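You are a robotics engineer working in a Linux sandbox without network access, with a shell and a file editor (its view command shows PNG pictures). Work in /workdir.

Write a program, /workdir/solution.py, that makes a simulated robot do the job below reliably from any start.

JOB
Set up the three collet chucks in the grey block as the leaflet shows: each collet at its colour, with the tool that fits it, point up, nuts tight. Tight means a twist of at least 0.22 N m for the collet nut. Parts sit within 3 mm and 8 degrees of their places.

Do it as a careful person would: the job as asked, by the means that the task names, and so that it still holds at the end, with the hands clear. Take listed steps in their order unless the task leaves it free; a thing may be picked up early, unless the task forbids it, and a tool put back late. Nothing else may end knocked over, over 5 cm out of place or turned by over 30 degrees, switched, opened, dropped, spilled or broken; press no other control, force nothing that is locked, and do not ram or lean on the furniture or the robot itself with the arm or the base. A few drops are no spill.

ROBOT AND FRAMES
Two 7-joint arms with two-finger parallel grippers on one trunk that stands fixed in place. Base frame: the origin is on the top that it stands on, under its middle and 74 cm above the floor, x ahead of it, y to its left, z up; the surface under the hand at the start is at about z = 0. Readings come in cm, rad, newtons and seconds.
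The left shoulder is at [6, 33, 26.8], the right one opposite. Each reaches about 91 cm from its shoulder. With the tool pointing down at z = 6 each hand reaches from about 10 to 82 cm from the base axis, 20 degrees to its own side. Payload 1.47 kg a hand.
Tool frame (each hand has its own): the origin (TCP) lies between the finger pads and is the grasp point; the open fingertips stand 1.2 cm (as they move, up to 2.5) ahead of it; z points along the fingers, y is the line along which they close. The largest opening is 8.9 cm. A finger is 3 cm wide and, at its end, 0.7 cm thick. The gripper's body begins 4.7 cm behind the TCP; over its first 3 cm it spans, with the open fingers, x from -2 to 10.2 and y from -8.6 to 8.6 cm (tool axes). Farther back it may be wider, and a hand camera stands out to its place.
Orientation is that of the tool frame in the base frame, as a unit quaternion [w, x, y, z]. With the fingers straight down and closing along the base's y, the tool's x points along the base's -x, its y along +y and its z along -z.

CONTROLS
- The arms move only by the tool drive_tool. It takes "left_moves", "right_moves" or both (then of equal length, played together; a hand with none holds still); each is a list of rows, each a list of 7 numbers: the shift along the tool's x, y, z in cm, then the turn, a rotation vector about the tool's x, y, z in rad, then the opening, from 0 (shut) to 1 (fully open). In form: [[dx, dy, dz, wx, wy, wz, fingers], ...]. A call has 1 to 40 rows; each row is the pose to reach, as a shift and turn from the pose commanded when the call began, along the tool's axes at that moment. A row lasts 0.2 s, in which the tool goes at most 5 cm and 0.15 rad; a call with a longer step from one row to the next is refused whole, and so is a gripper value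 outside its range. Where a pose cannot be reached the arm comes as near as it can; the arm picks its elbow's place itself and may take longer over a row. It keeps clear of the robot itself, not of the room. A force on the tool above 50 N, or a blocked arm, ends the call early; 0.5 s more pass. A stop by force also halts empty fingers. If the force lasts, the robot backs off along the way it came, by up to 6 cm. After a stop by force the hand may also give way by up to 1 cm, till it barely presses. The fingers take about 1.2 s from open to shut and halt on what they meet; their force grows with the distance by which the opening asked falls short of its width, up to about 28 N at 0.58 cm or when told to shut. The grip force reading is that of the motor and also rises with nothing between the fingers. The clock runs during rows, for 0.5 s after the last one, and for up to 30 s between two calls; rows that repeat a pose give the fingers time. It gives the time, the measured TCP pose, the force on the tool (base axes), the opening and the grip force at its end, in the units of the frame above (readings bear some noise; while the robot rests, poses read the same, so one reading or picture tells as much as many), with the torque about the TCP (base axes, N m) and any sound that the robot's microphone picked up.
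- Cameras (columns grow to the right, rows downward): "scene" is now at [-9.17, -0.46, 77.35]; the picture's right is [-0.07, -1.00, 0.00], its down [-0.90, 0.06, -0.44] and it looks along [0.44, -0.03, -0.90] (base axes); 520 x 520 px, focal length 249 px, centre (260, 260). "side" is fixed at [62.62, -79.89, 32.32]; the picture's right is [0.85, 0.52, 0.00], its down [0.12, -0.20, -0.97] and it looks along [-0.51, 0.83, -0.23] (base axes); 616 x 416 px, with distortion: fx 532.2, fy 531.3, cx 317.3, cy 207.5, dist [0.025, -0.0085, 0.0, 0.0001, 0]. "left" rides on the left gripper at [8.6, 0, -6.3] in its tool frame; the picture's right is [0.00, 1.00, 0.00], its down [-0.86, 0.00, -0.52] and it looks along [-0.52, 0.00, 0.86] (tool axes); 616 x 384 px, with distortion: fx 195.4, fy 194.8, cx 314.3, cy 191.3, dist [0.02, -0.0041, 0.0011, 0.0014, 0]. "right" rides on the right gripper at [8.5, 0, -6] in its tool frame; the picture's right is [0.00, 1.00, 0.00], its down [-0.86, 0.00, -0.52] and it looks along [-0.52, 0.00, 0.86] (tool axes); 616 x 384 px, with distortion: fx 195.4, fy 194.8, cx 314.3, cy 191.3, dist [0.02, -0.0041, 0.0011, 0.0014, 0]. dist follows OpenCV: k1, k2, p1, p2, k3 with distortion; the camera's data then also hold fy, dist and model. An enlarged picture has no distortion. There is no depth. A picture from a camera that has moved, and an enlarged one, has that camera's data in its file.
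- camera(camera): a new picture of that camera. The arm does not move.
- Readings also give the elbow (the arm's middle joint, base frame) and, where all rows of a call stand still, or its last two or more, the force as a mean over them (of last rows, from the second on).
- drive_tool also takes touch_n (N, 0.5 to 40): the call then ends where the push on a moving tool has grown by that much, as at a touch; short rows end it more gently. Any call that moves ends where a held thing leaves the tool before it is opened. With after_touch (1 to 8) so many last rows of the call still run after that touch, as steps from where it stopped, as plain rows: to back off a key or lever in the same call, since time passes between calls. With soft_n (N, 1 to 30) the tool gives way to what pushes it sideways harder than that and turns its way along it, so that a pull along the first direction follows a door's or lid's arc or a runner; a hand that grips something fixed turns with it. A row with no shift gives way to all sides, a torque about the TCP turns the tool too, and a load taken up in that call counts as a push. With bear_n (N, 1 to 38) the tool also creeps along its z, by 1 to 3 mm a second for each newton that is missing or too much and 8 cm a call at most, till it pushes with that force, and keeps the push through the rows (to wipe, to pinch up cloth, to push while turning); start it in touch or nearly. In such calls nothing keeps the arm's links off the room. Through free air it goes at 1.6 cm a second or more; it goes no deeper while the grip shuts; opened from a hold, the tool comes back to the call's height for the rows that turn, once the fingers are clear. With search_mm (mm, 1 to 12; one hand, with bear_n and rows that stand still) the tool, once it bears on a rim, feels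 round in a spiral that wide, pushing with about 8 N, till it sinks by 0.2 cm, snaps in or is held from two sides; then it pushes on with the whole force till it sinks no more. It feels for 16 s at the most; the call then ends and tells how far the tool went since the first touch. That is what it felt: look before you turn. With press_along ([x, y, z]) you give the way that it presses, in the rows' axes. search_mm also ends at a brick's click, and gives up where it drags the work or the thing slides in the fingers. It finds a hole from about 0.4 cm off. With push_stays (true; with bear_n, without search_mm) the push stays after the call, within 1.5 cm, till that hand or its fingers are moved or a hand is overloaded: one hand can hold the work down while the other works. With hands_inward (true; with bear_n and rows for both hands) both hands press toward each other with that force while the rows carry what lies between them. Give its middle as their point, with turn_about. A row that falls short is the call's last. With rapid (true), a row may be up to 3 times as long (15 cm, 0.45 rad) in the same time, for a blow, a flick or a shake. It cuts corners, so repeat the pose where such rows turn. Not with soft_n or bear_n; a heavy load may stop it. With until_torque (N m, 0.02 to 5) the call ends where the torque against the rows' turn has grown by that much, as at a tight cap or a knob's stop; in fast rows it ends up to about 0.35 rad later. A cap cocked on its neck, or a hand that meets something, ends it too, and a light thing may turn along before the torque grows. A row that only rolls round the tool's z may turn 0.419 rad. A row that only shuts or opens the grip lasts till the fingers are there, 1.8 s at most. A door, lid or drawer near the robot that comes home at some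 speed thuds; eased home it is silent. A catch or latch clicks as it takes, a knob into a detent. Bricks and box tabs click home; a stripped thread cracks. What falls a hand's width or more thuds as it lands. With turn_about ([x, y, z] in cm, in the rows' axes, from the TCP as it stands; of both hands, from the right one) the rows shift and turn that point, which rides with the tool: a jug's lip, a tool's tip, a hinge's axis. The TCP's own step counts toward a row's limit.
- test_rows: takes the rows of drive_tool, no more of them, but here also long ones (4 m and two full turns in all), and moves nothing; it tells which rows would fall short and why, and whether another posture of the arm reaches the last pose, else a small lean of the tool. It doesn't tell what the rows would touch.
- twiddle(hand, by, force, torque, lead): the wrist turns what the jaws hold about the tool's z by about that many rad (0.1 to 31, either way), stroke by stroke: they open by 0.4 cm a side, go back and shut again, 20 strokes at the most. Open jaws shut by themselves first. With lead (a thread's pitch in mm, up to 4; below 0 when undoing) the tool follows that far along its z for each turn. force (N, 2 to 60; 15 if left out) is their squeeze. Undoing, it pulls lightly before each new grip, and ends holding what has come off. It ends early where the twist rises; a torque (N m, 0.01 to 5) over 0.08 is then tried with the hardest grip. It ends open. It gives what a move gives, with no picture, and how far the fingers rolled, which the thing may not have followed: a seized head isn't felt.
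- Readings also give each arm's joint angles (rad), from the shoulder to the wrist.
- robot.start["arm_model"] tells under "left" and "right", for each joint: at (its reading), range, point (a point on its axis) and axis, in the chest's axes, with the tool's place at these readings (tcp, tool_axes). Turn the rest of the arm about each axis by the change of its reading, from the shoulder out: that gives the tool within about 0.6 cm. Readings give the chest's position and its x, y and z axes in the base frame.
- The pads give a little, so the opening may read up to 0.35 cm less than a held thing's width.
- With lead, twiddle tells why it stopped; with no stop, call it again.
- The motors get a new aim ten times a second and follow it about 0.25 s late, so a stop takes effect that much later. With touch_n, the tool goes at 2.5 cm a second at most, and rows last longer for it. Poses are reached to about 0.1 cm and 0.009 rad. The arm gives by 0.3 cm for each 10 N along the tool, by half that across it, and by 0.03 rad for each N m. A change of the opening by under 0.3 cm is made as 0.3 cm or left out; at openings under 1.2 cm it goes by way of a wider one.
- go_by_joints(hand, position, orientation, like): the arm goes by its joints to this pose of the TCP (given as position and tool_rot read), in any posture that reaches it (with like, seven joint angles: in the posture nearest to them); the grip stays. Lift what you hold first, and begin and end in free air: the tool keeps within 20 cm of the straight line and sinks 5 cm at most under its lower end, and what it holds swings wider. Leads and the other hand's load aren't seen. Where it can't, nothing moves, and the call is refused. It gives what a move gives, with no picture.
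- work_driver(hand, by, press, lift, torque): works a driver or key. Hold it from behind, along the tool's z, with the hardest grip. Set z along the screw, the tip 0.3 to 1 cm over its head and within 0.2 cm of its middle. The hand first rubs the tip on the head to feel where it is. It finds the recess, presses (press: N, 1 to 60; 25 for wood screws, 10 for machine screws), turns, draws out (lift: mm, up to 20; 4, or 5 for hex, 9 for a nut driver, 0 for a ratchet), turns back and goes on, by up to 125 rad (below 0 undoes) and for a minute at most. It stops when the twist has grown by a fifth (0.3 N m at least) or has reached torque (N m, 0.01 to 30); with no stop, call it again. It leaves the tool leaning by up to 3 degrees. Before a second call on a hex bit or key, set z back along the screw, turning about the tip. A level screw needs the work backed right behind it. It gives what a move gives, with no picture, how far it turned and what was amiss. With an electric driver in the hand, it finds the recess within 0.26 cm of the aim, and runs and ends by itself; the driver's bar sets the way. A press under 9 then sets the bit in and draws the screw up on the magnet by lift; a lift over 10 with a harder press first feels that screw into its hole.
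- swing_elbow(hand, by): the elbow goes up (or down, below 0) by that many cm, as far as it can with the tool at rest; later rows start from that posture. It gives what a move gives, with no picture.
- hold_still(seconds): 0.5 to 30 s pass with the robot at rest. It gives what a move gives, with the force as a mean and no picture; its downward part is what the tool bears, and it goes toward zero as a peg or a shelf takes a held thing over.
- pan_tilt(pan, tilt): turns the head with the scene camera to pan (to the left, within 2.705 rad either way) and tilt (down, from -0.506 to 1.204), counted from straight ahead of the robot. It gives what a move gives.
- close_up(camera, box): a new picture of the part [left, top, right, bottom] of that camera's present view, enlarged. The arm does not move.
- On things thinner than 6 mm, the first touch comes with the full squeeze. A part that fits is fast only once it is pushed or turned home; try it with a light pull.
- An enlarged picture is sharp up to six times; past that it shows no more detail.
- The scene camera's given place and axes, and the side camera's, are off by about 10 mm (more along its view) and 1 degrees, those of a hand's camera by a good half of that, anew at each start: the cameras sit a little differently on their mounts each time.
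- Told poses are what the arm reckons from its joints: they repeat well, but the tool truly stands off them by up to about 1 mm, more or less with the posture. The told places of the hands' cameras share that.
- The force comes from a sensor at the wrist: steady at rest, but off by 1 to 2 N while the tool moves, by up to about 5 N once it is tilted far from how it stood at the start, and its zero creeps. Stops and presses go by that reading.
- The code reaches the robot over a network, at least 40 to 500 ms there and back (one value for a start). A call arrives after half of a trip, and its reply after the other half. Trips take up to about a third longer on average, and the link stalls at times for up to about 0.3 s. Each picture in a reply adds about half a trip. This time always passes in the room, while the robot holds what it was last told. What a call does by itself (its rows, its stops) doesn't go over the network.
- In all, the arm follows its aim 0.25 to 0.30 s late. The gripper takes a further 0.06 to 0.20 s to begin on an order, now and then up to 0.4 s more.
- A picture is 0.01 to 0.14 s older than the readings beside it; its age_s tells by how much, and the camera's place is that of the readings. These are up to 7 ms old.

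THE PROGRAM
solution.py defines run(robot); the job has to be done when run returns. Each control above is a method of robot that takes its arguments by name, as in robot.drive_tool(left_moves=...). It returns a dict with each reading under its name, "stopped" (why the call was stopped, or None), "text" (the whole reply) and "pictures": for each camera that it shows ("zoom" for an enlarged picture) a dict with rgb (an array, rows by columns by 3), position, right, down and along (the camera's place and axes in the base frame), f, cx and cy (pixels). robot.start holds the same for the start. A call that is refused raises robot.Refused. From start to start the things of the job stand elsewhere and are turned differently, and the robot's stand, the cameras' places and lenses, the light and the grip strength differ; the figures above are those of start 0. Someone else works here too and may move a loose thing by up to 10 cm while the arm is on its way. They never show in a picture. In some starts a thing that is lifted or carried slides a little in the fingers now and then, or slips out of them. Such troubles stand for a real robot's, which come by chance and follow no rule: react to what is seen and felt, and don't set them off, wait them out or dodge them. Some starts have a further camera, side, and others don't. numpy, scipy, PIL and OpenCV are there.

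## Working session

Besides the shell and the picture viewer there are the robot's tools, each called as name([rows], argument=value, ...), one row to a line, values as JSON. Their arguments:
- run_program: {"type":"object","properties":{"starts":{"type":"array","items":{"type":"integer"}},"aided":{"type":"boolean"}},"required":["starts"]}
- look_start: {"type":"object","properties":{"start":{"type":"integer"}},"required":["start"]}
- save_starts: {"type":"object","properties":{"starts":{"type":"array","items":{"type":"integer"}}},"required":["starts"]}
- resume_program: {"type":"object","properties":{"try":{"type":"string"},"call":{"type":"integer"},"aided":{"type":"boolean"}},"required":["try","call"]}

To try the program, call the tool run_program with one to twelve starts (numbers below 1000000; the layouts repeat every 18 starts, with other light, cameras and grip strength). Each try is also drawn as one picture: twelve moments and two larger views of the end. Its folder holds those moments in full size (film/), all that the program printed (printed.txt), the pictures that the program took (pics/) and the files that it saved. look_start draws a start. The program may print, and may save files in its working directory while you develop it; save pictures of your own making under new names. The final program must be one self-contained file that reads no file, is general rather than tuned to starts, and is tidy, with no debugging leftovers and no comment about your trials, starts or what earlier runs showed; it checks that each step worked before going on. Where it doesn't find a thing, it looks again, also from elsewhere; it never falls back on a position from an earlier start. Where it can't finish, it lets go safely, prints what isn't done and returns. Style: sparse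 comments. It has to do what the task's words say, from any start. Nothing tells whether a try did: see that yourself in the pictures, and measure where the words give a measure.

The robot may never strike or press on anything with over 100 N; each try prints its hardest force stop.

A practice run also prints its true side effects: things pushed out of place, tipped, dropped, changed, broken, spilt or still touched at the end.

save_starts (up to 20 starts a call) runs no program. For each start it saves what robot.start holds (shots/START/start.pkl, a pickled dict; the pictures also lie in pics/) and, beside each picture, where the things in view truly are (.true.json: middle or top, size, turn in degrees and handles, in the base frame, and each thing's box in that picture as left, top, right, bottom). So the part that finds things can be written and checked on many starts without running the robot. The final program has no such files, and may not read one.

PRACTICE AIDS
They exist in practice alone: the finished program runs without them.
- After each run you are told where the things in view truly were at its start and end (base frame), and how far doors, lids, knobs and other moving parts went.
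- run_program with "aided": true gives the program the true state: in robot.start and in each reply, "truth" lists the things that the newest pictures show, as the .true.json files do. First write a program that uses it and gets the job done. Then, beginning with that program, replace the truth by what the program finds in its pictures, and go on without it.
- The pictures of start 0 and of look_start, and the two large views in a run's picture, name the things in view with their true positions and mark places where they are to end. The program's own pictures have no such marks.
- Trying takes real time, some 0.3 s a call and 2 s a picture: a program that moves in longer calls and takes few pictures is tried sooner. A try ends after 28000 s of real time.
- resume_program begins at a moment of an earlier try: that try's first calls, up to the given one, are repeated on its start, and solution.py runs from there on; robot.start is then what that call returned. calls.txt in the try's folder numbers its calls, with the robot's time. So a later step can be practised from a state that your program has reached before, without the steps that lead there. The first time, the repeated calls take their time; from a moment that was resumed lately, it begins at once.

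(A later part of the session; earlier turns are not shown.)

```bash
cd /workdir; cat src/c_hand.py
```

```text
# ---------------------------------------------------------------- planning an arm's moves

EMPTY = np.zeros((0, 4))
Stance = namedtuple("Stance", "T q width load")  # load: balls that cover what is held, in the tool frame
Plan = namedtuple("Plan", "cost route way q")  # way: the poses up to the route (None: by joints); q: the posture there


class Route:
    """Tool poses to follow with the fingers that wide, the cost of choosing them, and a tag for the caller."""

    def __init__(self, cost, poses, width=OPENING, tag=None):
        self.cost, self.poses, self.width, self.tag = cost, poses, width, tag

    def dearer(self, by):
        return Route(self.cost + by, self.poses, self.width, self.tag)

    def steps(self, n=4):
        out = [self.poses[0]]
        for A, B in zip(self.poses, self.poses[1:]):
            shift, spin = B[:3, 3] - A[:3, 3], rotvec(A[:3, :3].T @ B[:3, :3])
            out += [pose(A[:3, 3] + shift * k / n, A[:3, :3] @ rot(spin * k / n)) for k in range(1, n + 1)]
        return np.array(out)


def place_balls(T, balls):
    return np.einsum("...ij,kj->...ki", T[..., :3, :3], balls[:, :3]) + T[..., None, :3, 3]


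def lowest_point(T, width, load=EMPTY):
    balls = np.vstack([gripper_balls(width), load])
    return (place_balls(T, balls)[..., 2] - balls[:, 3]).min(-1)


def hand_gap(T, solids, width, load=EMPTY):
    """Room to spare round a hand at poses T; the bulky parts ask for more than the fingertips."""
    balls = gripper_balls(width)
    balls[:, 3] += np.where(balls[:, 3] < 0.6, 0, np.where(balls[:, 3] < 1.5, 0.2, 0.5))
    balls = np.vstack([balls, load])
    centres = place_balls(T, balls)
    return np.minimum(clearance(centres, balls[:, 3], solids), (centres[..., 2] - balls[:, 3]).min(-1))


class Planner:
    """Finds ways from a stance to routes. solids are avoided on the way there, near along the route itself."""

    def __init__(self, hand, stance, solids, near):
        self.chain, self.stance, self.solids, self.near = hand.chain, stance, solids, near
        self.robot_parts = POLE + hand.other.body()

    def gap(self, T):
        return hand_gap(T, self.solids, self.stance.width, self.stance.load)

    def self_gap(self, T, width):
        balls = gripper_balls(width)
        return clearance(place_balls(T, balls), balls[:, 3], self.chain.column + self.robot_parts)

    def arm_gap(self, q, solids):
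        """Room to spare round the arm's links."""
        chain = self.chain
        centres, radii = chain.balls(q), chain.radii
        room = clearance(centres[:, 1:], radii[1:], solids + self.robot_parts)
        room = np.minimum(room, (centres[..., 2] - radii).min(1))
        own = clearance(centres[:, 5:], radii[5:], chain.column)
        balls = gripper_balls(OPENING)[-5:]
        hand = np.concatenate([place_balls(chain.tools(q), balls), centres[:, 7:]], 1)
        gaps = norm(hand[:, :, None] - centres[:, None, :3], axis=-1) - radii[:3]
        fold = (gaps - np.concatenate([balls[:, 3], radii[7:]])[:, None]).min((1, 2))
        return np.minimum(np.minimum(room, own), fold + 2) - 1.5

    def follow(self, q, paths):
        """The postures that the arm takes along paths (n, steps, 4, 4), and which paths it keeps to."""
        postures, kept = [], np.ones(len(q), bool)
        least = min(0.06, self.chain.margin(self.stance.q) - 0.02)
        for k in range(paths.shape[1]):
            after, miss = self.chain.solve(q, paths[:, k], 3)
            kept &= (miss < 0.4) & (np.abs(after - q).max(1) < 0.7) & (self.chain.margin(after) > least)
            q = after
            postures.append(q)
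        return np.stack(postures, 1), kept

    def posture_cost(self, Q):
        """Cost of postures (n, steps, 7) along routes; infinite where the arm has no room."""
        gap = self.arm_gap(Q.reshape(-1, 7), self.near).reshape(Q.shape[:2]).min(1)
        elbow = self.chain.balls(Q[:, -1])[:, 3, 2]
        return (np.where(gap > 0, 0.2 * np.maximum(0, 4 - gap), np.inf) + 0.02 * np.maximum(0, 50 - elbow)
                + 4 * np.maximum(0, 0.5 - self.chain.margin(Q).min(1))
                + 2 * np.maximum(0, 0.5 - np.abs(Q[..., 5]).min(1)) + 4 * (Q[:, -1, 5] < 0))

    def arc(self, B, long_way, rise, steep):
        """Round the arm's base to B, higher by rise; a steep arc goes straight up first and straight down last."""
        A, base = self.stance.T, self.chain.base
        a, b = A[:3, 3] - base, B[:3, 3] - base
        spin = wrap(bearing(B[:3, 1]) - bearing(A[:3, 1]))
        spin -= long_way * 2 * np.pi * np.sign(spin)
        tilt = rotvec(A[:3, :3].T @ rot(-spin * Z) @ B[:3, :3])
        t = np.linspace(0, 1, 33)[1:, None]
        s = ramp(t, 1 / 8, 7 / 8) if steep else t
        azimuth = bearing(a) + s * (bearing(b) - bearing(a))
        radius = np.hypot(*a[:2]) * (1 - s) + np.hypot(*b[:2]) * s
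        radius += np.maximum(0, 27 - radius) * np.sin(np.pi * s) * min(1, norm(a - b) / 25)
        level = a[2] + s * (b[2] - a[2])
        level += np.maximum(0, min(a[2], b[2]) + rise - level) * ramp(np.minimum(t, 1 - t), 0, 1 / (8 if steep else 3))
        path = np.tile(np.eye(4), (len(s), 1, 1))
        path[:, :3, :3] = rot(s * spin * Z) @ A[:3, :3] @ rot(s * tilt)
        path[:, :3, 3] = base + np.hstack([radius * np.cos(azimuth), radius * np.sin(azimuth), level])
        return path

    def roomy(self, path):
        """Tells whether the hand has room all along a path; near a tight end, less will do."""
        path = np.concatenate([[self.stance.T], path])
        away = norm(path - path[[0, -1], None], axis=(2, 3))
        return all((gap > np.minimum(least, (gap[[0, -1], None] - 0.15 + 0.1 * away).min(0))).all()
                   for gap, least in ((self.gap(path), 1.2), (self.self_gap(path, self.stance.width), 2.0)))

    def straight_plans(self, routes):
        """Ways to the routes that keep the arm's posture."""
        start, tried = self.stance, []
        for route, long_way in itertools.product(routes, (0, 1)):
            for rise, steep in (0, 0), (3, 0), (3, 1), (7, 0), (7, 1), (12, 0), (12, 1), (20, 1), (30, 1):
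                path = self.arc(route.poses[0], long_way, rise, steep)
                if self.roomy(path):
                    tried.append((route, path, 0.01 * rise))
                    break
        if not tried:
            return []
        paths = np.array([np.concatenate([path, route.steps()]) for route, path, _ in tried])
        Q, kept = self.follow(np.tile(start.q, (len(tried), 1)), paths)
        plans, least = [], min(0, self.arm_gap(start.q[None], self.solids)[0] - 0.3)
        for k in np.flatnonzero(kept):
            route, path, cost = tried[k]
            transit = Q[k, :len(path)]
            if self.arm_gap(transit, self.solids).min() > least:
                cost += self.posture_cost(Q[k, None, len(path):])[0] + 0.1 * np.abs(np.diff(transit, axis=0)).sum()
                plans.append(Plan(route.cost + cost, route, path, transit[-1]))
        return plans

    def joint_plans(self, routes):
        """Postures from which the routes can be followed."""
        start = self.stance.q
        seeds = [np.vstack([start, self.chain.seeds(route.poses[-1])]) for route in routes]
        which = np.repeat(np.arange(len(routes)), len(seeds[0]))
        paths = np.array([route.steps()[::-1] for route in routes])[which]
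        q, miss = self.chain.solve(np.vstack(seeds), paths[:, 0], 30)
        good = np.flatnonzero((miss < 0.1) & (self.chain.margin(q) > 0.06))
        if not len(good):
            return []
        Q, kept = self.follow(q[good], paths[good])
        cost = self.posture_cost(Q[:, ::-1]) + 0.1 * np.abs(Q[:, -1] - start).sum(1) + np.where(kept, 0.3, np.inf)
        plans = []
        for k, route in enumerate(routes):
            mine, taken = np.flatnonzero(which[good] == k), []
            for j in mine[np.argsort(cost[mine])]:
                if len(taken) < 2 and all(norm(Q[j, -1] - other) > 0.6 for other in taken):
                    taken.append(Q[j, -1])
                    plans.append(Plan(route.cost + cost[j], route, None, Q[j, -1]))
        return plans

    def joint_way(self, goal):
        """Postures that lead to the goal posture through free air."""
        def gap(q):
            T, width = self.chain.tools(q), self.stance.width
            return np.min([self.gap(T) - 1.5, self.self_gap(T, width) - 2.2, self.arm_gap(q, self.solids)], 0)

        def free(a, b):
            way = np.linspace(a, b, 3 + int(np.abs(b - a).max() / 0.07))
            leeway = [min(0, g) - 0.3 + 4 * np.abs(way - end).max(1) for g, end in zip(end_gaps, ends)]
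            return (gap(way) > np.minimum(0.5, np.minimum(*leeway))).all()

        start = self.stance.q
        ends = np.array([start, goal])
        end_gaps = gap(ends)
        if free(start, goal):
            return [goal]
        for rise in (6, 14, 24):
            a, b = self.chain.solve(ends, np.array([shifted(T, Z * rise) for T in self.chain.tools(ends)]), 15)[0]
            if free(a, b) and free(start, a) and free(b, goal):
                return [a, b, goal]
        rng = np.random.default_rng(0)
        for spread in (0.3, 0.6, 1.0, 1.4):
            vias = start + rng.uniform(0.2, 0.8, (80, 1)) * (goal - start) + rng.normal(0, spread, (80, 7))
            vias = vias[self.chain.margin(vias) > 0.15]
            vias = vias[gap(vias) > 2] if len(vias) else vias
            for via in sorted(vias, key=lambda v: norm(v - start) + norm(v - goal))[:15]:
                if free(start, via) and free(via, goal):
                    return [via, goal]
        return None

    def screen(self, routes):
        """The routes on which the hand itself has room, the cheapest first."""
        kept = []
        for width in {route.width for route in routes}:
            alike = [route for route in routes if route.width == width]
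            steps = np.array([route.steps(2) for route in alike])
            room, own = hand_gap(steps, self.near, width).min(1), self.self_gap(steps, width).min(1)
            kept += [route.dearer(1.5 * max(0, 0.8 - r) + 1.5 * max(0, 3.2 - o))
                     for route, r, o in zip(alike, room, own) if r > 0.08 and o > 1.6]
        return sorted(kept, key=lambda route: route.cost)

    def plans(self, routes, sequel=None, batch=16, effort=200):
        """Plans for the routes, the cheapest first. sequel(plan) is the cost of what has to follow a plan."""
        routes, fresh, rated = self.screen(routes)[:10 * batch], [], []
        for spent in range(effort):
            fresh.sort(key=lambda plan: plan.cost)
            rated.sort(key=lambda plan: plan.cost)
            hopes = [routes[0].cost + 1.5 if routes else np.inf, fresh[0].cost if fresh else np.inf,
                     rated[0].cost - 0.3 - 0.1 * spent if rated else np.inf]
            if min(hopes) == np.inf:
                return
            if hopes[2] == min(hopes):
                yield rated.pop(0)
            elif hopes[1] == min(hopes):
                plan = fresh.pop(0)
                rated.append(plan._replace(cost=plan.cost + (sequel(plan) if sequel else 0)))
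            else:
                first, routes = routes[:batch], routes[batch:]
                if len(self.stance.load):
                    fresh += self.straight_plans(first)
                else:
                    fresh += self.straight_plans(first[:6]) + self.joint_plans(first)


def paced(start, path, step=3.5, turn=0.13):
    """Rows of an even pace along a path, starting gently and ending at rest."""
    fine = [T for A, B in zip([start] + list(path), path) for T in between(A, B, step / 4, turn / 4)]
    rows, last = [], start
    for T, following in zip(fine, fine[1:]):
        off = inverse(last) @ following
        ease = min(1.0, 0.4 + 0.3 * len(rows))
        if norm(off[:3, 3]) > ease * step or norm(rotvec(off[:3, :3])) > ease * turn:
            rows.append(T)
            last = T
    return rows + [path[-1]] * 3


# ---------------------------------------------------------------- moving a hand

class Lost(Trouble):
    """A part has left the fingers."""

    def __init__(self, thing):
        super().__init__(f"the {thing.shape.name} slipped out of the fingers")
        self.thing = thing


class Hand:
    """One arm. aim is its commanded pose; held is the thing in its fingers, at pose grip in the tool frame."""

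    def __init__(self, robot, name, readings):
        start = robot.start
        self.robot, self.name, self.readings = robot, name, readings
        self.chain = Chain(start["arm_model"][name], pose(start["chest position"], np.transpose(start["chest axes"])))
        self.other, self.held, self.grip, self.grasp = None, None, None, 0.0
        self.aim, self.opening = self.T, min(1.0, self.width / OPENING)
        self.camera = Camera(self)

    @property
    def T(self):
        w, x, y, z = self.readings[self.name + "_tool_rot"]
        return pose(self.readings[self.name + "_position"], Rotation.from_quat([x, y, z, w]).as_matrix())

    q = property(lambda self: np.array(self.readings[self.name + "_joint angles"], float))
    width = property(lambda self: self.readings[self.name + "_width"])
    load = property(lambda self: self.held.shape.balls(self.grip) if self.held else EMPTY)
    downward = property(lambda self: (-self.aim[2, :3]).tolist())
    stance = property(lambda self: Stance(self.aim, self.q, self.width, self.load))

    def call(self, control, /, **arguments):
        reply = getattr(self.robot, control)(**arguments)
        self.readings.update(reply)
        if self.held:
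            self.held.T = self.T @ self.grip
            if "left the tool" in (reply["stopped"] or ""):
                self.aim = self.T
                self.readings.update(self.robot.drive_tool(**{self.name + "_moves": self.rows([self.aim] * 4)}))
            if self.width < 0.5 * self.grasp:
                self.aim = self.T
                raise Lost(self.disown())
        return reply

    def hold(self, thing, grip):
        self.held, self.grip, self.grasp = thing, grip, self.width
        thing.T, thing.holder = self.T @ grip, self

    def disown(self):
        thing, self.held = self.held, None
        thing.holder = None
        return thing

    def rows(self, poses):
        """The poses as rows, whose turns run on past a half turn without a jump."""
        rows, last = [], np.zeros(3)
        for D in inverse(self.aim) @ np.array(poses):
            turn = rotvec(D[:3, :3])
            last = min((turn, turn - 2 * np.pi * unit(turn)), key=lambda option: norm(option - last))
            rows.append([*map(float, D[:3, 3]), *map(float, last), float(self.opening)])
        return rows

    def drive(self, poses, **options):
        """Plays the poses as rows. Tells whether the hand got to the last one."""
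        while poses:
            count = next((k for k, T in enumerate(poses[:40])
                          if k and norm(rotvec(self.aim[:3, :3].T @ T[:3, :3])) > 2.4), 40)
            part, poses = poses[:count], poses[count:]
            reply = self.call("drive_tool", **{self.name + "_moves": self.rows(part)}, **options)
            off = inverse(part[-1]) @ self.T
            arrived = not reply["stopped"] and norm(off[:3, 3]) < 0.6 and norm(rotvec(off[:3, :3])) < 0.05
            exact = arrived and norm(off[:3, 3]) < 0.15 and "bear_n" not in options
            self.aim = part[-1] @ pose(0.2 * off[:3, 3], rot(0.2 * rotvec(off[:3, :3]))) if exact else self.T
            if reply["stopped"] and not options and "left the tool" not in reply["stopped"]:
                raise Trouble(f"the {self.name} hand was stopped on its way")
            if not arrived:
                return False
        return True

    def feel(self, *goals, step=0.45, touch=4.0):
        """Goes from goal to goal until the hand touches something. Tells whether it got all the way."""
        poses = [T for A, B in zip((self.aim,) + goals, goals) for T in between(A, B, step, 0.05)]
        return self.drive(poses + [goals[-1]] * 2, touch_n=touch)

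    def set_gap(self, width):
        self.opening = float(np.clip(width / OPENING, 0, 1))
        self.drive([self.aim] * 3)

    def rest(self, seconds=0.5):
        self.call("hold_still", seconds=seconds)

    def test(self, poses):
        keep = np.unique(np.linspace(0, len(poses) - 1, min(len(poses), 20)).round().astype(int))
        return self.robot.test_rows(**{self.name + "_moves": self.rows([poses[k] for k in keep])})["text"]

    def in_reach(self, poses):
        return not poses or "every row is in reach" in self.test(poses)

    def arm(self, links=8):
        centres = self.chain.balls(self.q[None])[0]
        return self.chain.column + [Solid.ball(c, r + 1) for c, r in zip(centres[:links], self.chain.radii)]

    def body(self):
        """This arm and hand as solids for the other one to keep clear of."""
        balls = gripper_balls(self.width)
        balls = np.vstack([balls[balls[:, 3] > 1.1], [0, 0, 0, max(3.0, self.width / 2 + 1.5)]])
        return self.arm(None) + [Solid.ball(apply(self.T, ball[:3]), ball[3] + 1) for ball in balls]

    def go_by_joints(self, way, goal):
        postures = [q for a, b in zip([self.q] + way, way)
                    for q in np.linspace(a, b, 2 + int(np.abs(b - a)[:6].max() / 1.1))[1:]]
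        for q, target in zip(postures, list(self.chain.tools(np.array(postures)))[:-1] + [goal]):
            x, y, z, w = Rotation.from_matrix(target[:3, :3]).as_quat()
            try:
                reply = self.call("go_by_joints", hand=self.name, position=target[:3, 3].tolist(),
                                  orientation=[float(v) for v in (w, x, y, z)], like=q.tolist())
            except self.robot.Refused:
                return False
            if reply["stopped"] or norm(self.T[:3, 3] - target[:3, 3]) > 0.5:
                self.aim = self.T
                raise Trouble(f"the {self.name} arm was stopped on its way")
            self.aim = target
        self.rest()
        return True

    def carry_out(self, plan, planner):
        """Tells whether the hand has come to the start of the plan's route and can follow it."""
        first, *rest = plan.route.poses
        if plan.way is not None:
            return self.in_reach([*plan.way, *rest]) and self.drive(paced(self.aim, plan.way))
        tight = rest and planner.self_gap(rest[-1], plan.route.width) < 2.15
        if tight and "no clear posture" in self.test(rest[-1:]):
            return False
        way = planner.joint_way(plan.q)
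        return bool(way) and self.go_by_joints(way, first) and self.in_reach(rest)

    def go(self, routes, solids, near=None, sequel=None):
        """Moves to the first pose of the best route that can be followed. Gives that route, or None."""
        for _ in range(7):
            origin, failed = self.stance, []
            planner = Planner(self, origin, solids, near or solids)
            for plan in itertools.islice(planner.plans(routes, sequel), 40):
                if self.carry_out(plan, planner):
                    return plan.route
                failed += [plan.route.poses[-1]] * (plan.way is None)
                if np.abs(self.q - origin.q).max() > 0.02:
                    break
            else:
                break
            routes = [route for route in routes if all(norm(route.poses[-1] - T) > 0.01 for T in failed)]
        return None
```

```bash
cd /workdir; cat src/d_see.py src/e_shapes.py
```

```text
# ---------------------------------------------------------------- pictures

TABLE, HOLE, DARK, SLATE, STEEL, BRIGHT, RED, BLUE, YELLOW, GOLD, WOOD, FLANK, PAPER, UNKNOWN = range(14)
SHADES = np.array([(1, 1, 1), (.1, .1, .1), (.3, .27, .32), (.5, .55, .7), (1.05, 1, 1.05), (1.8, 1.6, 1.7),
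                   (1.7, .5, .5), (.5, .7, 1.6), (1.9, 1.4, .3), (1.2, .7, .1), (1.4, 1, .65), (.8, .55, .32),
                   (1.6, 1.5, 1.4), (1, 1, 1)])
COLOURED = (RED, BLUE, YELLOW, GOLD, WOOD, FLANK)


def ramp(x, zero, one):
    return np.clip((x - zero) / (one - zero), 0, 1)


def hues(tones):
    """Lightness, redness and blueness on a log scale."""
    r, g, b = np.moveaxis(np.log(tones + 0.06) - np.log(1.06), -1, 0).astype(np.float32)
    return (r + g + b) / 3, r - g, b - g


def likeness(tones, burnt):
    """For each material, how much each pixel (given relative to the table's colour) looks like it."""
    light, a, b = hues(tones)
    chroma = np.hypot(a, b)
    grey, black = ramp(chroma, 0.28, 0.18), ramp(light, -0.7, -1.05)
    white = burnt * grey * ramp(light, 0.1, 0.2)
    table = ramp(chroma, 0.075, 0.04) * (1 - black) * ramp(light, 0.55, 0.35) * (1 - white)
    cream = ramp(a - b, 0.03, 0.06) * ramp(chroma, 0.2, 0.14) * ramp(light, -0.6, -0.3)
    bluish = ramp(b, 0.035, 0.07) * grey
    dark = np.maximum(black * grey, bluish * ramp(light, -0.05, -0.3) * ramp(a, -0.04, 0))
    warm = ramp(-b, 0.1, 0.2) * ramp(a, 0.03, 0.1) * ramp(a + b, 0.45, 0.25)
    golden = ramp(-b - a, 0.15, 0.35)
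    wood = warm * (1 - golden) * ramp(a, 0.1, 0.17)
    return np.array([
        table, ramp(light, -0.4, -0.8), dark,
        np.maximum(black * grey, bluish * ramp(light, 0.3, 0.1) * ramp(a, 0.06, 0.02)),
        np.maximum(grey * (1 - 0.3 * table - 0.6 * dark), 0.4 * wood), grey * (0.4 + 0.6 * ramp(light, 0, 0.35)),
        ramp(a + b, 0.2, 0.45) * ramp(a, 0.2, 0.35), ramp(b, 0.24, 0.36), warm * golden, warm * golden,
        *[np.maximum(wood, 0.4 * black)] * 2, np.clip(cream + white, 0.45, 1) * (1 - table), 1 + 0 * table], np.float32)


def fill(image, uv, value):
    cv2.fillConvexPoly(image, np.round(np.clip(uv, -2e4, 2e4) * 16).astype(np.int32), int(value), shift=4)


def picture_pose(picture):
    axes = np.transpose([picture["right"], picture["down"], picture["along"]])
    return pose(picture["position"], Rotation.from_matrix(axes).as_matrix())


class Lens:
    """A pinhole camera at pose T (x to the right, y down, z along the view)."""

    def __init__(self, T, f, centre, size):
        self.T, self.f, self.centre, self.size = T, f, np.array(centre, float), np.array(size)

    def pixels(self, seen):
        return self.centre + self.f * seen[..., :2] / np.maximum(seen[..., 2:], 0.5)

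    def project(self, points):
        return self.pixels(apply(inverse(self.T), points))

    def at_height(self, uv, z):
        uv = (np.asarray(uv, float) - self.centre) / self.f
        rays = np.concatenate([uv, np.ones_like(uv[..., :1])], -1) @ self.T[:3, :3].T
        return self.T[:3, 3] + rays * (z - self.T[2, 3]) / np.minimum(rays[..., 2:], -0.02)

    def scale(self, point):
        """Pixels for each cm at that point."""
        return self.f / max(0.5, apply(inverse(self.T), point)[2])

    def inside(self, uv, border=0):
        return ((uv >= border) & (uv <= self.size - 1 - border)).all(-1)

    def grid(self):
        return np.stack(np.meshgrid(*map(np.arange, self.size)), -1)


class View(Lens):
    """An undistorted picture whose colours are taken relative to the table's."""

    def __init__(self, picture, camera, tool, width, robot_solids):
        self.rgb = np.asarray(picture["rgb"], np.float32)
        centre = picture["cx"] - 0.5, picture["cy"] - 0.5
        super().__init__(tool @ camera.mount, picture["f"], centre, self.rgb.shape[1::-1])
        self.camera, self.tool, self.width = camera, tool, width
        balls = gripper_balls(width)[:-4]
        self.robot = [Solid(s.T, s.half, s.slack + 0.5) for s in robot_solids]
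        self.robot += [Solid.ball(apply(tool, b[:3]), b[3] + 0.25) for b in balls]
        self.blocked = self.covered(self.robot)
        smooth = cv2.GaussianBlur(self.rgb, (0, 0), 0.9)
        self.ground = self.at_height(self.grid(), 0)
        ahead, aside = np.abs(self.ground[..., 0] - 30), np.abs(self.ground[..., 1])
        if camera.tint is None:
            camera.tint = commonest_colour(smooth[(ahead < 25) & (aside < 55)])
        light, a, b = hues(smooth / camera.tint)
        bare = (ahead < 40) & (aside < 90) & (np.hypot(a, b) < 0.03) & (np.abs(light) < 0.6) & (smooth.max(2) < 245)
        tint = np.median(smooth[bare], 0) if bare.mean() > 0.1 else camera.tint
        self.tones = (self.rgb / tint).astype(np.float32)
        self.likeness = likeness(smooth / tint, ramp(smooth.max(2), 238, 250))

    def covered(self, solids):
        image, back = np.zeros(self.size[::-1], np.uint8), inverse(self.T)
        for solid in solids:
            seen = apply(back, solid.corners())
            seen = seen[seen[:, 2] > np.maximum(0.5, 0.05 * norm(seen, axis=1))]
            if len(seen) > 2:
                fill(image, cv2.convexHull(self.pixels(seen).astype(np.float32))[:, 0], 1)
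        return image > 0

    def linkage(self):
        """The pixels that the links behind the fingers may cover."""
        tip, pad = tip_reach(self.width), self.width / 2
        return self.covered([Solid(self.tool @ pose((0, side * (pad + 2.2), tip - 5.9)), (1.9, 1.9, 2.3))
                             for side in (-1, 1)])

    def error_at(self, point):
        """How well this picture tells the place of a thing there."""
        ray = point - self.T[:3, 3]
        slant = norm(ray) / max(1, abs(ray[2]))
        return 0.008 * max(0, norm(ray) - 10) * slant + 0.6 / self.scale(point) + (not self.camera.calibrated)


def commonest_colour(pixels):
    pixels = pixels[pixels.min(1) > 45]
    _, a, b = hues(pixels / 130)
    counts, *bounds = np.histogram2d(a, b, 80, [(-0.4, 0.4)] * 2)
    i, j = np.unravel_index(cv2.GaussianBlur(counts, (0, 0), 1).argmax(), counts.shape)
    return np.median(pixels[np.hypot(a - bounds[0][i] - 0.005, b - bounds[1][j] - 0.005) < 0.025], 0)


class Camera:
    """A hand's camera; mount is its pose in the tool frame."""

    def __init__(self, hand):
        self.hand, self.full = hand, hand.robot.start["pictures"][hand.name]
        self.mount = inverse(hand.T) @ picture_pose(self.full)
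        self.tint, self.calibrated = None, False

    def take(self, points):
        """A picture, enlarged so that it just holds the points."""
        hand, full = self.hand, self.full
        size = np.array(full["rgb"].shape[1::-1])
        uv = np.clip(Lens(hand.T @ self.mount, full["f"], (full["cx"], full["cy"]), size).project(points), 0, size)
        half = size * np.clip(((np.ptp(uv, axis=0) + 14) / size).max() / 2, 1 / 12, 1 / 2)
        centre = np.clip((uv.min(0) + uv.max(0)) / 2, half, size - half)
        box = [int(round(v)) for v in (*(centre - half), *(centre + half))]
        picture = hand.robot.close_up(camera=hand.name, box=box)["pictures"]["zoom"]
        return View(picture, self, hand.T, hand.width, hand.arm() + hand.other.body() + POLE)

    def calibrate(self, table_point):
        self.take(around(table_point, 22))
        views = []
        for width in (1.5, 5, OPENING):
            self.hand.set_gap(width)
            self.hand.rest()
            fingers = 1.2 * fingers_shape(width).corners + SPHERE[::4, None] * 0.6
            views.append(self.take(apply(self.hand.T, fingers).reshape(-1, 3)))
            views[-1].width = width
        mount, support = mount_from_fingers(views, self.mount)
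        if support > 0.7:
            self.mount, self.calibrated = mount, True


# ---------------------------------------------------------------- what the things look like

def circle(z, radius, y=0.0):
    angles = np.linspace(0, 2 * np.pi, 48, endpoint=False)
    return np.stack([radius * np.cos(angles), y + radius * np.sin(angles), z + 0 * angles], 1)


def lathe(material, *profile):
    return material, np.vstack([circle(z, radius) for z, radius in profile]), None


def disc(material, z, radius, side=1, y=0.0):
    return material, circle(z, radius, y), side * Z


def box(material, xs, ys, zs, normal=None):
    return material, np.array(list(itertools.product(xs, ys, zs)), float), normal


class Shape:
    """Convex pieces (material, corners, normal if flat) stacked along z, with the foot at the origin.

    key is the material to search for. bulk lists (pose, half sizes) of the solids that fill the shape."""

    def __init__(self, name, key, pieces, bulk=None, count=1):
        self.name, self.key, self.pieces, self.count = name, key, pieces, count
        self.corners = np.vstack([piece[1] for piece in pieces])
        low, high = self.corners.min(0), self.corners.max(0)
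        self.middle, self.length, self.radius = (low + high) / 2, high[2], high[:2].max()
        self.span = norm(self.corners - self.middle, axis=1).max()
        self.levels = np.array([piece[1][:, 2].mean() for piece in pieces]).round(3)
        self.keyed = np.vstack([corners for material, corners, _ in pieces if material == key])
        self.anchor, self.round, self.sunk = self.keyed.mean(0), bulk is None, -np.inf
        self.bulk = bulk or [(pose((0, 0, (a + b) / 2)), (radius, (b - a) / 2)) for a, b, radius in
                             {(c[:, 2].min(), c[:, 2].max(), norm(c[:, :2], axis=1).max().round(2))
                              for _, c, normal in pieces if normal is None and len(c) > 8}]

    def outlines(self, lens, seen):
        """Material, pixels and corners of each piece's outline, back to front; seen is the pose before the lens."""
        eye = inverse(seen)[:3, 3]
        for k in np.argsort(-np.abs(self.levels - eye[2]), kind="stable"):
            material, corners, normal = self.pieces[k]
            if normal is None or normal @ unit(eye - corners[0]) > 0.05:
                points = apply(seen, corners)
                if points[:, 2].max() > 1:
                    uv = np.clip(lens.pixels(points), -2e4, 2e4)
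                    hull = cv2.convexHull(uv.astype(np.float32), returnPoints=False)[:, 0]
                    yield material, uv[hull], corners[hull]

    def paint(self, image, lens, T, value=None):
        for material, uv, _ in self.outlines(lens, inverse(lens.T) @ T):
            fill(image, uv, material if value is None else value)
        return image

    def above(self, level):
        """The pieces, cut off below that level."""
        return [(material, np.column_stack([corners[:, :2], np.maximum(corners[:, 2], level)]), normal)
                for material, corners, normal in self.pieces if corners[:, 2].max() > level + 0.1]

    def balls(self, T):
        """Rows of x, y, z, radius that cover a round shape at pose T."""
        return np.array([(*apply(T @ part, z * Z), radius + 0.2) for part, (radius, half) in self.bulk
                         for z in np.linspace(-half, half, 2 * int(np.ceil(half / radius)) + 1)[1::2]])

    def cut(self, level):
        """What shows of a round shape that is sunk up to that level."""
        if level <= 0:
            return self
        shape = Shape(self.name, self.key, self.above(level))
        shape.sunk = level + 0.02
        return shape

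    def end_for_end(self, T):
        return T @ pose(Z * self.length, rot(X * np.pi))

    def settled(self, T, floor=0.0):
        return shifted(T, Z * (floor - apply(T, self.corners)[:, 2].min()))


BLOCK_TOP, SOCKETS = 5.36, (7.5, 0, -7.5)
CARRIER_PITCH, RACK_PITCH = 6.8, 4.8


def block_shape():
    pieces = [box(SLATE, (-3.82, 3.82), (-end, end), (0, top)) for end, top in ((13.9, 0.4), (11.78, BLOCK_TOP))]
    for colour, y in zip((RED, BLUE, YELLOW), SOCKETS):
        label = (y - 2.23, y + 2.23)
        pieces += [box(colour, (-3.61, -2.645), label, [BLOCK_TOP], Z), box(colour, [-3.82], label, (3.65, 4.95), -X)]
        pieces += [box(BRIGHT, (-0.67, 0.67), (y + side * 1.77, y + side * 2.72), [BLOCK_TOP + 0.82], Z)
                   for side in (-1, 1)]
    bulk = (0.3, (3.82, 13.9, 0.3)), (2.7, (3.82, 11.8, 2.7)), (5.6, (0.7, 10.3, 0.6))
    return Shape("grey block", BLUE, pieces, [(pose(z * Z), half) for z, half in bulk])


def chuck_shape():
    wing = np.linspace(-1, 1, 21) * np.arccos(0.805 / 2.3)
    flange = [(DARK, np.array([(side * 2.3 * np.cos(a), 2.3 * np.sin(a), z) for a in wing for z in (4.8, 6.7)]), None)
              for side in (-1, 1)] + [box(DARK, (-0.9, 0.9), (-1.63, 1.63), (4.8, 6.7))]
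    nose = [lathe(DARK, (6.7, 1.51), (7, 1.51)), lathe(STEEL, (7, 1.51), (8.3, 1.51)),
            lathe(STEEL, (8.3, 1.37), (9.45, 1.34), (9.6, 1.23))]
    return Shape("chuck", DARK, [lathe(STEEL, (0, 0.88), (4.8, 1.58)), *flange, *nose], count=3)


def collet_shape(name, colour, bore):
    return Shape(name, colour, [lathe(STEEL, (0, 0.87), (0.7, 1), (2.45, 1)), lathe(colour, (2.45, 1), (3.27, 1)),
                                lathe(STEEL, (3.27, 0.98), (3.4, 0.88)), disc(colour, 3.4, 0.86),
                                disc(STEEL, 3.4, bore + 0.17), disc(HOLE, 3.4, bore + 0.06)])


def tool_shape(name, material, radius, tip):
    face = [disc(BRIGHT, 8.8, tip)] * (material == STEEL)
    return Shape(name, material, [lathe(material, (0, radius), (8.4, radius), (8.8, tip)), *face])


def wooden_shape(name, half, pitch, hole):
    x, y, z = half
    return Shape(name, WOOD, [box(FLANK, (-x, x), (-y, y), (0.25, 2 * z)), box(WOOD, (-x, x), (-y, y), [2 * z], Z)]
                 + [disc(HOLE, 2 * z, hole, y=k * pitch) for k in (-1, 0, 1) if hole], [(pose((0, 0, z)), half)])


def fingers_shape(width):
    tip, pad = tip_reach(width) - 0.228, 0.497 * width
    layers = (1.383, 0, 0.22, 3.48, -0.105), (1.638, 0.22, 0.687, 3.5, 0), (0.836, 0.687, 1.38, 3.5, 0.89)
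    pieces = [box(DARK, (-x, x), (side * (pad + inner), side * (pad + outer)), (tip - back, tip - front))
              for side in (-1, 1) for x, inner, outer, back, front in layers]
    return Shape("fingers", DARK, pieces, bulk=[None])


BLOCK, CHUCK = block_shape(), chuck_shape()
LYING_CHUCK = Shape("lying chuck", DARK, CHUCK.pieces + [disc(DARK, 9.6, 1.05)])
CARRIER = wooden_shape("chuck carrier", (2.9, 10, 2.7), CARRIER_PITCH, 1.62)
RACK = wooden_shape("drill block", (2, 7, 1.5), RACK_PITCH, 0)
TOPS = {BLOCK: (3.8, 11.8, BLOCK_TOP), CARRIER: (2.9, 10, 5.4), RACK: (2, 7, 3)}
LEAFLET = Shape("leaflet", PAPER,
                [(PAPER, np.array([(x, y, z) for x, z in ((-9.65, 0), (4.3, 26.4)) for y in (-21, 21)]), None)],
                [(pose((-0.9, 0, 12.3), rot(Y * 0.486)), (2, 21, 15)), (pose((4, 0, 8)), (6, 21, 8))])
BORE = Shape("empty hole", HOLE, [disc(HOLE, 2.5, 0.42)], bulk=[None])
NUT = Shape("nut", DARK, [lathe(DARK, (0, 1.88), (1.8, 1.87), (2.05, 1.74)), disc(HOLE, 2.05, 0.74),
                          disc(HOLE, 0, 1.4, -1)], count=3)
COLLETS = [collet_shape("red collet", RED, 0.42), collet_shape("blue collet", BLUE, 0.52),
           collet_shape("yellow collet", YELLOW, 0.62)]
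TOOLS = [tool_shape("gold drill", GOLD, 0.4, 0.05), tool_shape("silver reamer", STEEL, 0.5, 0.38),
         tool_shape("black tap", DARK, 0.6, 0.35)]
ALIKE = [[BLOCK], [LEAFLET], [CARRIER, RACK], [NUT, CHUCK, TOOLS[2]]] + [[shape] for shape in COLLETS + TOOLS[:2]]
```

```bash
cd /workdir; cat src/f_fit.py
```

```text
# ---------------------------------------------------------------- fitting shapes to pictures

def lookup(image, uv):
    uv = np.clip(np.round(uv), 0, np.array(image.shape[1::-1]) - 1).astype(int)
    return image[uv[..., 1], uv[..., 0]]


def nudge(p):
    return pose(p[:3], rot(p[3:6]))


class Edges:
    """Points on a shape's outlines, and where the picture shows an edge within reach (cm) of each."""

    def __init__(self, view, shape, seen, reach, behind=None, hidden=None):
        self.view = view
        scale = view.f / max(3.0, apply(seen, shape.middle)[2])
        self.points, self.normals, inner, outer = self.sample(view, shape, seen, behind)
        at = view.pixels(apply(seen, self.points))
        keep = view.inside(at, 4) & (inner != outer)
        if hidden is not None:
            keep &= ~lookup(hidden, at)
        self.points, self.normals, at, inner, outer = (a[keep] for a in (self.points, self.normals, at, inner, outer))
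        self.expected, self.scale = len(at), scale
        self.found, self.weights = at, np.zeros(len(at))
        if len(at):
            self.search(at, inner, outer, max(2.0, reach * scale))

    @staticmethod
    def sample(view, shape, seen, behind):
        drawn = list(shape.outlines(view, seen))
        order = np.zeros(view.size[::-1], np.uint8)
        for k, (_, uv, _) in enumerate(drawn):
            fill(order, uv, k + 1)
        materials = np.array([TABLE] + [piece[0] for piece in drawn])
        parts = []
        for k, (material, uv, corners) in enumerate(drawn):
            sides = np.roll(uv, -1, 0) - uv
            lengths = np.maximum(norm(sides, axis=1), 1e-6)
            ends = np.cumsum(lengths)
            along = np.arange(1.5, ends[-1], max(3, ends[-1] / 300))
            side = np.searchsorted(ends, along)
            share = 1 - (ends[side] - along) / lengths[side]
            points = corners[side] + share[:, None] * (np.roll(corners, -1, 0) - corners)[side]
            normals = unit(sides[side, ::-1] * (1, -1))
            at = view.pixels(apply(seen, points))
            beyond = lookup(order, at + 2 * normals)
            outer = materials[beyond]
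            if behind is not None:
                outer = np.where(beyond == 0, lookup(behind, at + 2 * normals), outer)
            keep = (lookup(order, at - 1.5 * normals) == k + 1) & (beyond <= k) & (points[:, 2] > shape.sunk)
            parts.append((points[keep], normals[keep], np.full(keep.sum(), material), outer[keep]))
        return (np.concatenate(column) for column in zip(*parts))

    def search(self, at, inner, outer, reach):
        offsets = np.arange(-reach - 4, reach + 4.01, 0.5)
        along = self.normals[:, ::-1] * (1, -1)
        profile = 0
        for aside in (-1.2, 0, 1.2):
            uv = (at[:, None] + offsets[:, None] * self.normals[:, None] + aside * along[:, None]).astype(np.float32)
            profile = profile + cv2.remap(self.view.tones, uv[..., 0], uv[..., 1], cv2.INTER_LINEAR,
                                          borderMode=cv2.BORDER_REPLICATE) / 3
        contrast = SHADES[inner] - SHADES[outer]
        coloured = np.isin(inner, COLOURED) | np.isin(outer, COLOURED)
        contrast = unit(contrast - 0.8 * coloured[:, None] * contrast.mean(1, keepdims=True))
        drop = -2 * gaussian_filter1d(np.einsum("ntc,nc->nt", profile, contrast), 2, axis=1, order=1)
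        vague = (inner == STEEL) & (outer != DARK) & ~coloured | (outer == UNKNOWN)
        drop = np.where(vague[:, None], np.abs(drop), drop)
        peaks = (drop >= np.roll(drop, 1, 1)) & (drop > np.roll(drop, -1, 1)) & (np.abs(offsets) <= reach)
        merit = np.where(peaks, np.minimum(drop, 0.12 + 0.3 * drop), 0) * np.exp(-0.7 * (offsets / reach) ** 2)
        best, rows = np.clip(merit.argmax(1), 1, len(offsets) - 2), np.arange(len(at))
        a, b, c = (drop[rows, best + k] for k in (-1, 0, 1))
        off = offsets[best] + 0.25 * np.clip((a - c) / np.minimum(a - 2 * b + c, -1e-6), -2, 2)
        self.found = at + off[:, None] * self.normals
        self.weights = np.where(merit.max(1) > 0.012, np.clip(b / 0.06, 0, 1), 0)

    def misses(self, seen):
        return ((self.view.pixels(apply(seen, self.points)) - self.found) * self.normals).sum(1)

    def support(self, seen, even=False):
        """The share of the outline that lies on edges of the picture; if even, all four sides count alike."""
        on = (np.abs(self.misses(seen)) < 0.8 + 0.03 * self.scale) * np.minimum(1, 2 * self.weights)
        if not even:
            return on.sum() / max(self.expected, 20)
        sides = np.round(np.arctan2(*self.normals.T) * 2 / np.pi).astype(int) % 4
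        return (np.bincount(sides, on, 4) / np.maximum(np.bincount(sides, minlength=4), 4)).mean()


def adjust(all_edges, place, spread, p, tolerance):
    """The parameters p (expected within spread of zero) whose pose place(p) puts the outlines on their edges."""
    def misses(q):
        return np.concatenate([edges.misses(place(q)) for edges in all_edges])

    spread = np.asarray(spread, float)
    sure = np.concatenate([edges.weights * min(1, 40 / (edges.expected + 1)) for edges in all_edges])
    for leeway in (2 * tolerance, tolerance):
        r = misses(p)
        J = np.transpose([(misses(p + 1e-3 * spread * axis) - r) / 1e-3 if s else 0 * r
                          for s, axis in zip(spread, np.eye(len(p)))])
        relative, step = p / np.maximum(spread, 1e-9), 0 * p
        for _ in range(4):
            weighted = J.T * sure / (1 + ((r + J @ step) / leeway) ** 2) / 0.5 ** 2
            step = -np.linalg.solve(weighted @ J + np.eye(len(p)), weighted @ r + relative)
        p = p + step * spread
    return p


def fit(view, shape, place, spread, reach, masks, even=False):
    """Fits the parameters of the shape's pose place(p) to the picture. Gives them and their support."""
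    p, back = np.zeros(len(spread)), inverse(view.T)
    for near in (reach, 0.7 * reach, 0.45 * reach, 0.25 * reach + 0.03, 0.1 * reach + 0.05, 0.08):
        edges = Edges(view, shape, back @ place(p), near, *masks)
        p = adjust([edges], lambda q: back @ place(q), spread, p, max(0.6, 0.3 * near * edges.scale))
    return p, edges.support(back @ place(p), even)


def fit_pose(view, shape, starts, frame, spread, reach, masks, enough=2.0, even=False):
    """The best fit from any of the starts (the likeliest first), and its support.

    spread tells how far the shape may shift along and turn about the frame's axes, and spin about its own."""
    best = 0.0, starts[0]
    for rank, start in enumerate(starts):
        def moved(p):
            return frame @ nudge(p) @ inverse(frame) @ start @ pose(turn=rot(Z * p[6]))

        p, support = fit(view, shape, moved, spread, reach, masks, even)
        if support > best[0] + 0.02 + 0.002 * rank:
            best = support, moved(p)
        if support > enough:
            break
    return best[::-1]


def spun_to_slots(view, T):
    """The chuck's pose T, spun so that its slots lie on the edges that the picture shows round its flange."""
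    light = np.log(cv2.GaussianBlur(view.tones.mean(2), (0, 0), 1) + 0.03)
    outward, eye = np.array([heading(rad(a)) for a in range(360)]), apply(inverse(T), view.T[:3, 3])
    rings = [(radius, z, side * Z) for radius in (1.85, 2.05) for z, side in ((6.7, 1), (4.8, -1))]
    shank, score = [Solid.rod(2 * Z, 9.6 * Z, 1.55)], 0
    for radius, z, normal in rings + [(2.3, 5.0, outward), (2.3, 6.5, outward)]:
        ring = radius * outward + z * Z
        rays, uv = unit(eye - ring), view.project(apply(T, ring)).astype(np.float32)
        seen = ((rays * normal).sum(1) > 0.2) & view.inside(uv, 2) & ~lookup(view.blocked, uv)
        seen &= clearance(np.linspace(ring, ring + 5 * rays, 12, axis=1), 0, shank) > 0.08
        shades = cv2.remap(light, uv[None, :, 0], uv[None, :, 1], cv2.INTER_LINEAR)[0]
        change = np.sqrt(ramp(np.abs(gaussian_filter1d(shades, 1.5, order=1, mode="wrap")), 0, 0.15))
        change = gaussian_filter1d(np.where(seen, change, 0.3), 1.5, mode="wrap")
        half = round(np.degrees(np.arcsin(0.805 / radius)))
        score = score + sum(np.roll(change, -a) for a in (90 - half, 90 + half, 270 - half, 270 + half))
    return T @ pose(turn=rot(Z * rad(score.argmax())))


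def point_forward(view, shape, T):
    """A lying tool's pose T, turned end for end if the picture shows its flutes beginning on the foot's side."""
    middle, axis = apply(T, shape.middle), T[:3, 2]
    across, angles = unit(np.cross(axis, view.T[:3, 3] - middle)), np.linspace(-1, 1, 21)[:, None]
    ring = shape.radius * (np.cos(angles) * np.cross(across, axis) + np.sin(angles) * across)
    uv = view.project(middle + np.linspace(-2.6, 2.6, 131)[:, None, None] * axis + ring).astype(np.float32)
    seen = view.inside(uv) & ~lookup(view.blocked, uv)
    light = np.log(cv2.remap(view.tones.mean(2), uv, None, cv2.INTER_LINEAR) + 0.1)
    fine, coarse = (gaussian_filter1d(light, blur, axis=0, order=1) for blur in (3, 12))
    change = np.abs(fine - coarse).mean(1)
    if seen.mean() > 0.95 and change[15:50].max() > 1.3 * change[-50:-15].max():
        return shape.end_for_end(T)
    return T


def hollow_end_down(view, T, hidden):
    """A nut's pose T, turned end for end if the picture shows a hollow top or a flat foot."""
    eye = apply(inverse(T), view.T[:3, 3])
    level = NUT.length * (eye[2] > NUT.length / 2)
    uv = view.project(apply(T, [circle(level, radius) for radius in np.linspace(1.0, 1.6, 7)])).astype(np.float32)
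    seen, scale = (view.inside(uv) & ~lookup(hidden | view.blocked, uv)).all(0), view.scale(T[:3, 3])
    if seen.mean() < 0.35 or scale < 12 or abs(unit(eye - level * Z)[2]) < 0.25:
        return T
    light = cv2.GaussianBlur(view.tones.mean(2), (0, 0), max(0.8, 0.04 * scale))
    contrast = np.median(np.ptp(np.log(cv2.remap(light, uv, None, cv2.INTER_LINEAR) + 0.01), axis=0)[seen])
    return NUT.end_for_end(T) if (contrast > 0.55 if level else contrast < 0.35) else T


def mount_from_fingers(views, mount):
    """The camera's true pose in the tool frame, from pictures of its own fingers, and how well they bear it out."""
    def outline(view, mount, reach):
        view.T = view.tool @ mount
        return Edges(view, fingers_shape(view.width), inverse(mount), reach, None, view.linkage())

    aside = np.arange(-1.35, 1.4, 0.15)
    shifts, score = np.array(list(itertools.product(aside, aside, np.arange(-3.25, 3.3, 0.25)))), 0
    for view in views:
        edges = outline(view, mount, 0)
        light = cv2.GaussianBlur(np.minimum(view.tones.mean(2), 0.9), (0, 0), 0.05 * edges.scale)
        uv = view.pixels(apply(inverse(mount), edges.points[::4]) - shifts[:, None])
        out = 0.1 * edges.scale * edges.normals[::4]
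        score = score + ((lookup(light, uv + out) - lookup(light, uv - out)) * view.inside(uv)).mean(1)
    mount, p = mount @ pose(shifts[score.argmax()]), np.zeros(6)
    for reach in (0.2, 0.14, 0.1, 0.07, 0.06):
        all_edges = [outline(view, mount @ nudge(p), reach) for view in views]
        tolerance = max(0.5, 0.3 * reach * all_edges[0].scale)
        p = adjust(all_edges, lambda q: inverse(mount @ nudge(q)), [1] * 3 + [0.012] * 3, p, tolerance)
    return mount @ nudge(p), np.mean([edges.support(inverse(mount @ nudge(p))) for edges in all_edges])


# gain: the area (cm2) explained; share: of a full match; seen, bare: shares in view and showing the table
Match = namedtuple("Match", "shape T gain share seen bare clutter")


class Evidence:
    """What each pixel tells for each material, beyond what the known things (the backdrop) account for."""

    def __init__(self, view, backdrop):
        self.view, self.open = view, (backdrop == TABLE).astype(np.float32)
        self.gains = view.likeness - np.take_along_axis(view.likeness, backdrop[None], 0)
        self.gains = np.where(backdrop == TABLE, self.gains, np.maximum(self.gains, 0))
        self.gains[TABLE] = (view.likeness[TABLE] - 1) * self.open
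        self.seen = (backdrop != UNKNOWN).astype(np.float32)

    def spots(self, shape, count, least):
        """Pixels that show most of the shape's key material."""
        size = 0.6 if shape is BLOCK else np.clip(np.ptp(shape.keyed, axis=0)[:2].min() / 3, 0.3, 4)
        height = min(shape.anchor[2], 2.5 if shape.round else 20)
        view, found = self.view, []
        blur = np.clip(size * view.scale(view.at_height(view.size / 2, height)), 1.5, 40)
        small = cv2.resize(np.maximum(self.gains[shape.key], 0), None, fx=1.5 / blur, fy=1.5 / blur,
                           interpolation=cv2.INTER_AREA)
        small = cv2.GaussianBlur(small, (0, 0), 1.5)
        for _ in range(count):
            v, u = np.unravel_index(small.argmax(), small.shape)
            if small[v, u] < least:
                break
            found.append((np.array([u, v]) + 0.5) * blur / 1.5 - 0.5)
            cv2.circle(small, (int(u), int(v)), 5, 0, -1)
        return found

    def match(self, shape, poses, reach):
        """The best match of the poses, each shifted level by up to reach."""
        view, middle = self.view, np.mean([apply(T, shape.middle) for T in poses], 0)
        eye, scale = view.T[:3, 3], 28 / shape.span
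        spread = max(norm(apply(T, shape.middle) - middle) for T in poses)
        half, slide = int(36 + spread * scale), int(np.ceil(reach * scale))
        aimed = pose(eye, rot(swing(view.T[:3, 2], unit(middle - eye))) @ view.T[:3, :3])
        lens = Lens(aimed, scale * norm(middle - eye), (half, half), (2 * half + 1,) * 2)
        side = 2 * (half + slide) + 1
        fine = (np.stack(np.meshgrid(*[np.arange(2 * side)] * 2, indexing="xy"), -1) - side + 0.5) / 2 / lens.f
        uv = view.project(apply(aimed, 10 * np.dstack([fine, np.ones(fine.shape[:2])]))).astype(np.float32)

        def warped(image):
            return cv2.resize(cv2.remap(image, uv, None, cv2.INTER_LINEAR), (side, side), interpolation=cv2.INTER_AREA)

        gains = {m: warped(self.gains[m]) for m in {TABLE} | {piece[0] for piece in shape.pieces}}
        worth = {TABLE: 0.5, STEEL: 0.6, HOLE: 0.7, **dict.fromkeys((RED, BLUE, YELLOW), 2.0)}
        best = None
        for T in poses:
            stencil = shape.paint(np.zeros(lens.size, np.uint8), lens, T)
            masks = {m: stencil == m for m in gains}
            masks[TABLE] = masks[TABLE] & (cv2.dilate(stencil, np.ones((9, 9))) > 0)
            score = sum(worth.get(m, 1) * cv2.matchTemplate(gains[m], mask.astype(np.float32), cv2.TM_CCORR)
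                        for m, mask in masks.items() if mask.any())
            if best is None or score.max() > best[0]:
                best = score.max(), np.unravel_index(score.argmax(), score.shape), T, masks
        gain, (v, u), T, masks = best
        window = np.s_[v:v + 2 * half + 1, u:u + 2 * half + 1]
        due = sum(worth.get(m, 1) * (0.4 if m == STEEL else 1) * mask for m, mask in masks.items() if m != TABLE)
        shown = (due * warped(self.open)[window]).sum() / due.sum()
        centre = apply(T, shape.middle)
        moved = lens.at_height(lens.project(centre) + (u - slide, v - slide), centre[2])
        seen, bare = ((due * warped(image)[window]).sum() / due.sum()
                      for image in (self.seen, self.gains[TABLE] + self.open))
        return Match(shape, shifted(T, moved - centre), gain / scale ** 2, gain / due.sum() / max(shown, 0.5),
                     seen, bare, -gains[TABLE][window][masks[TABLE]].mean())
```

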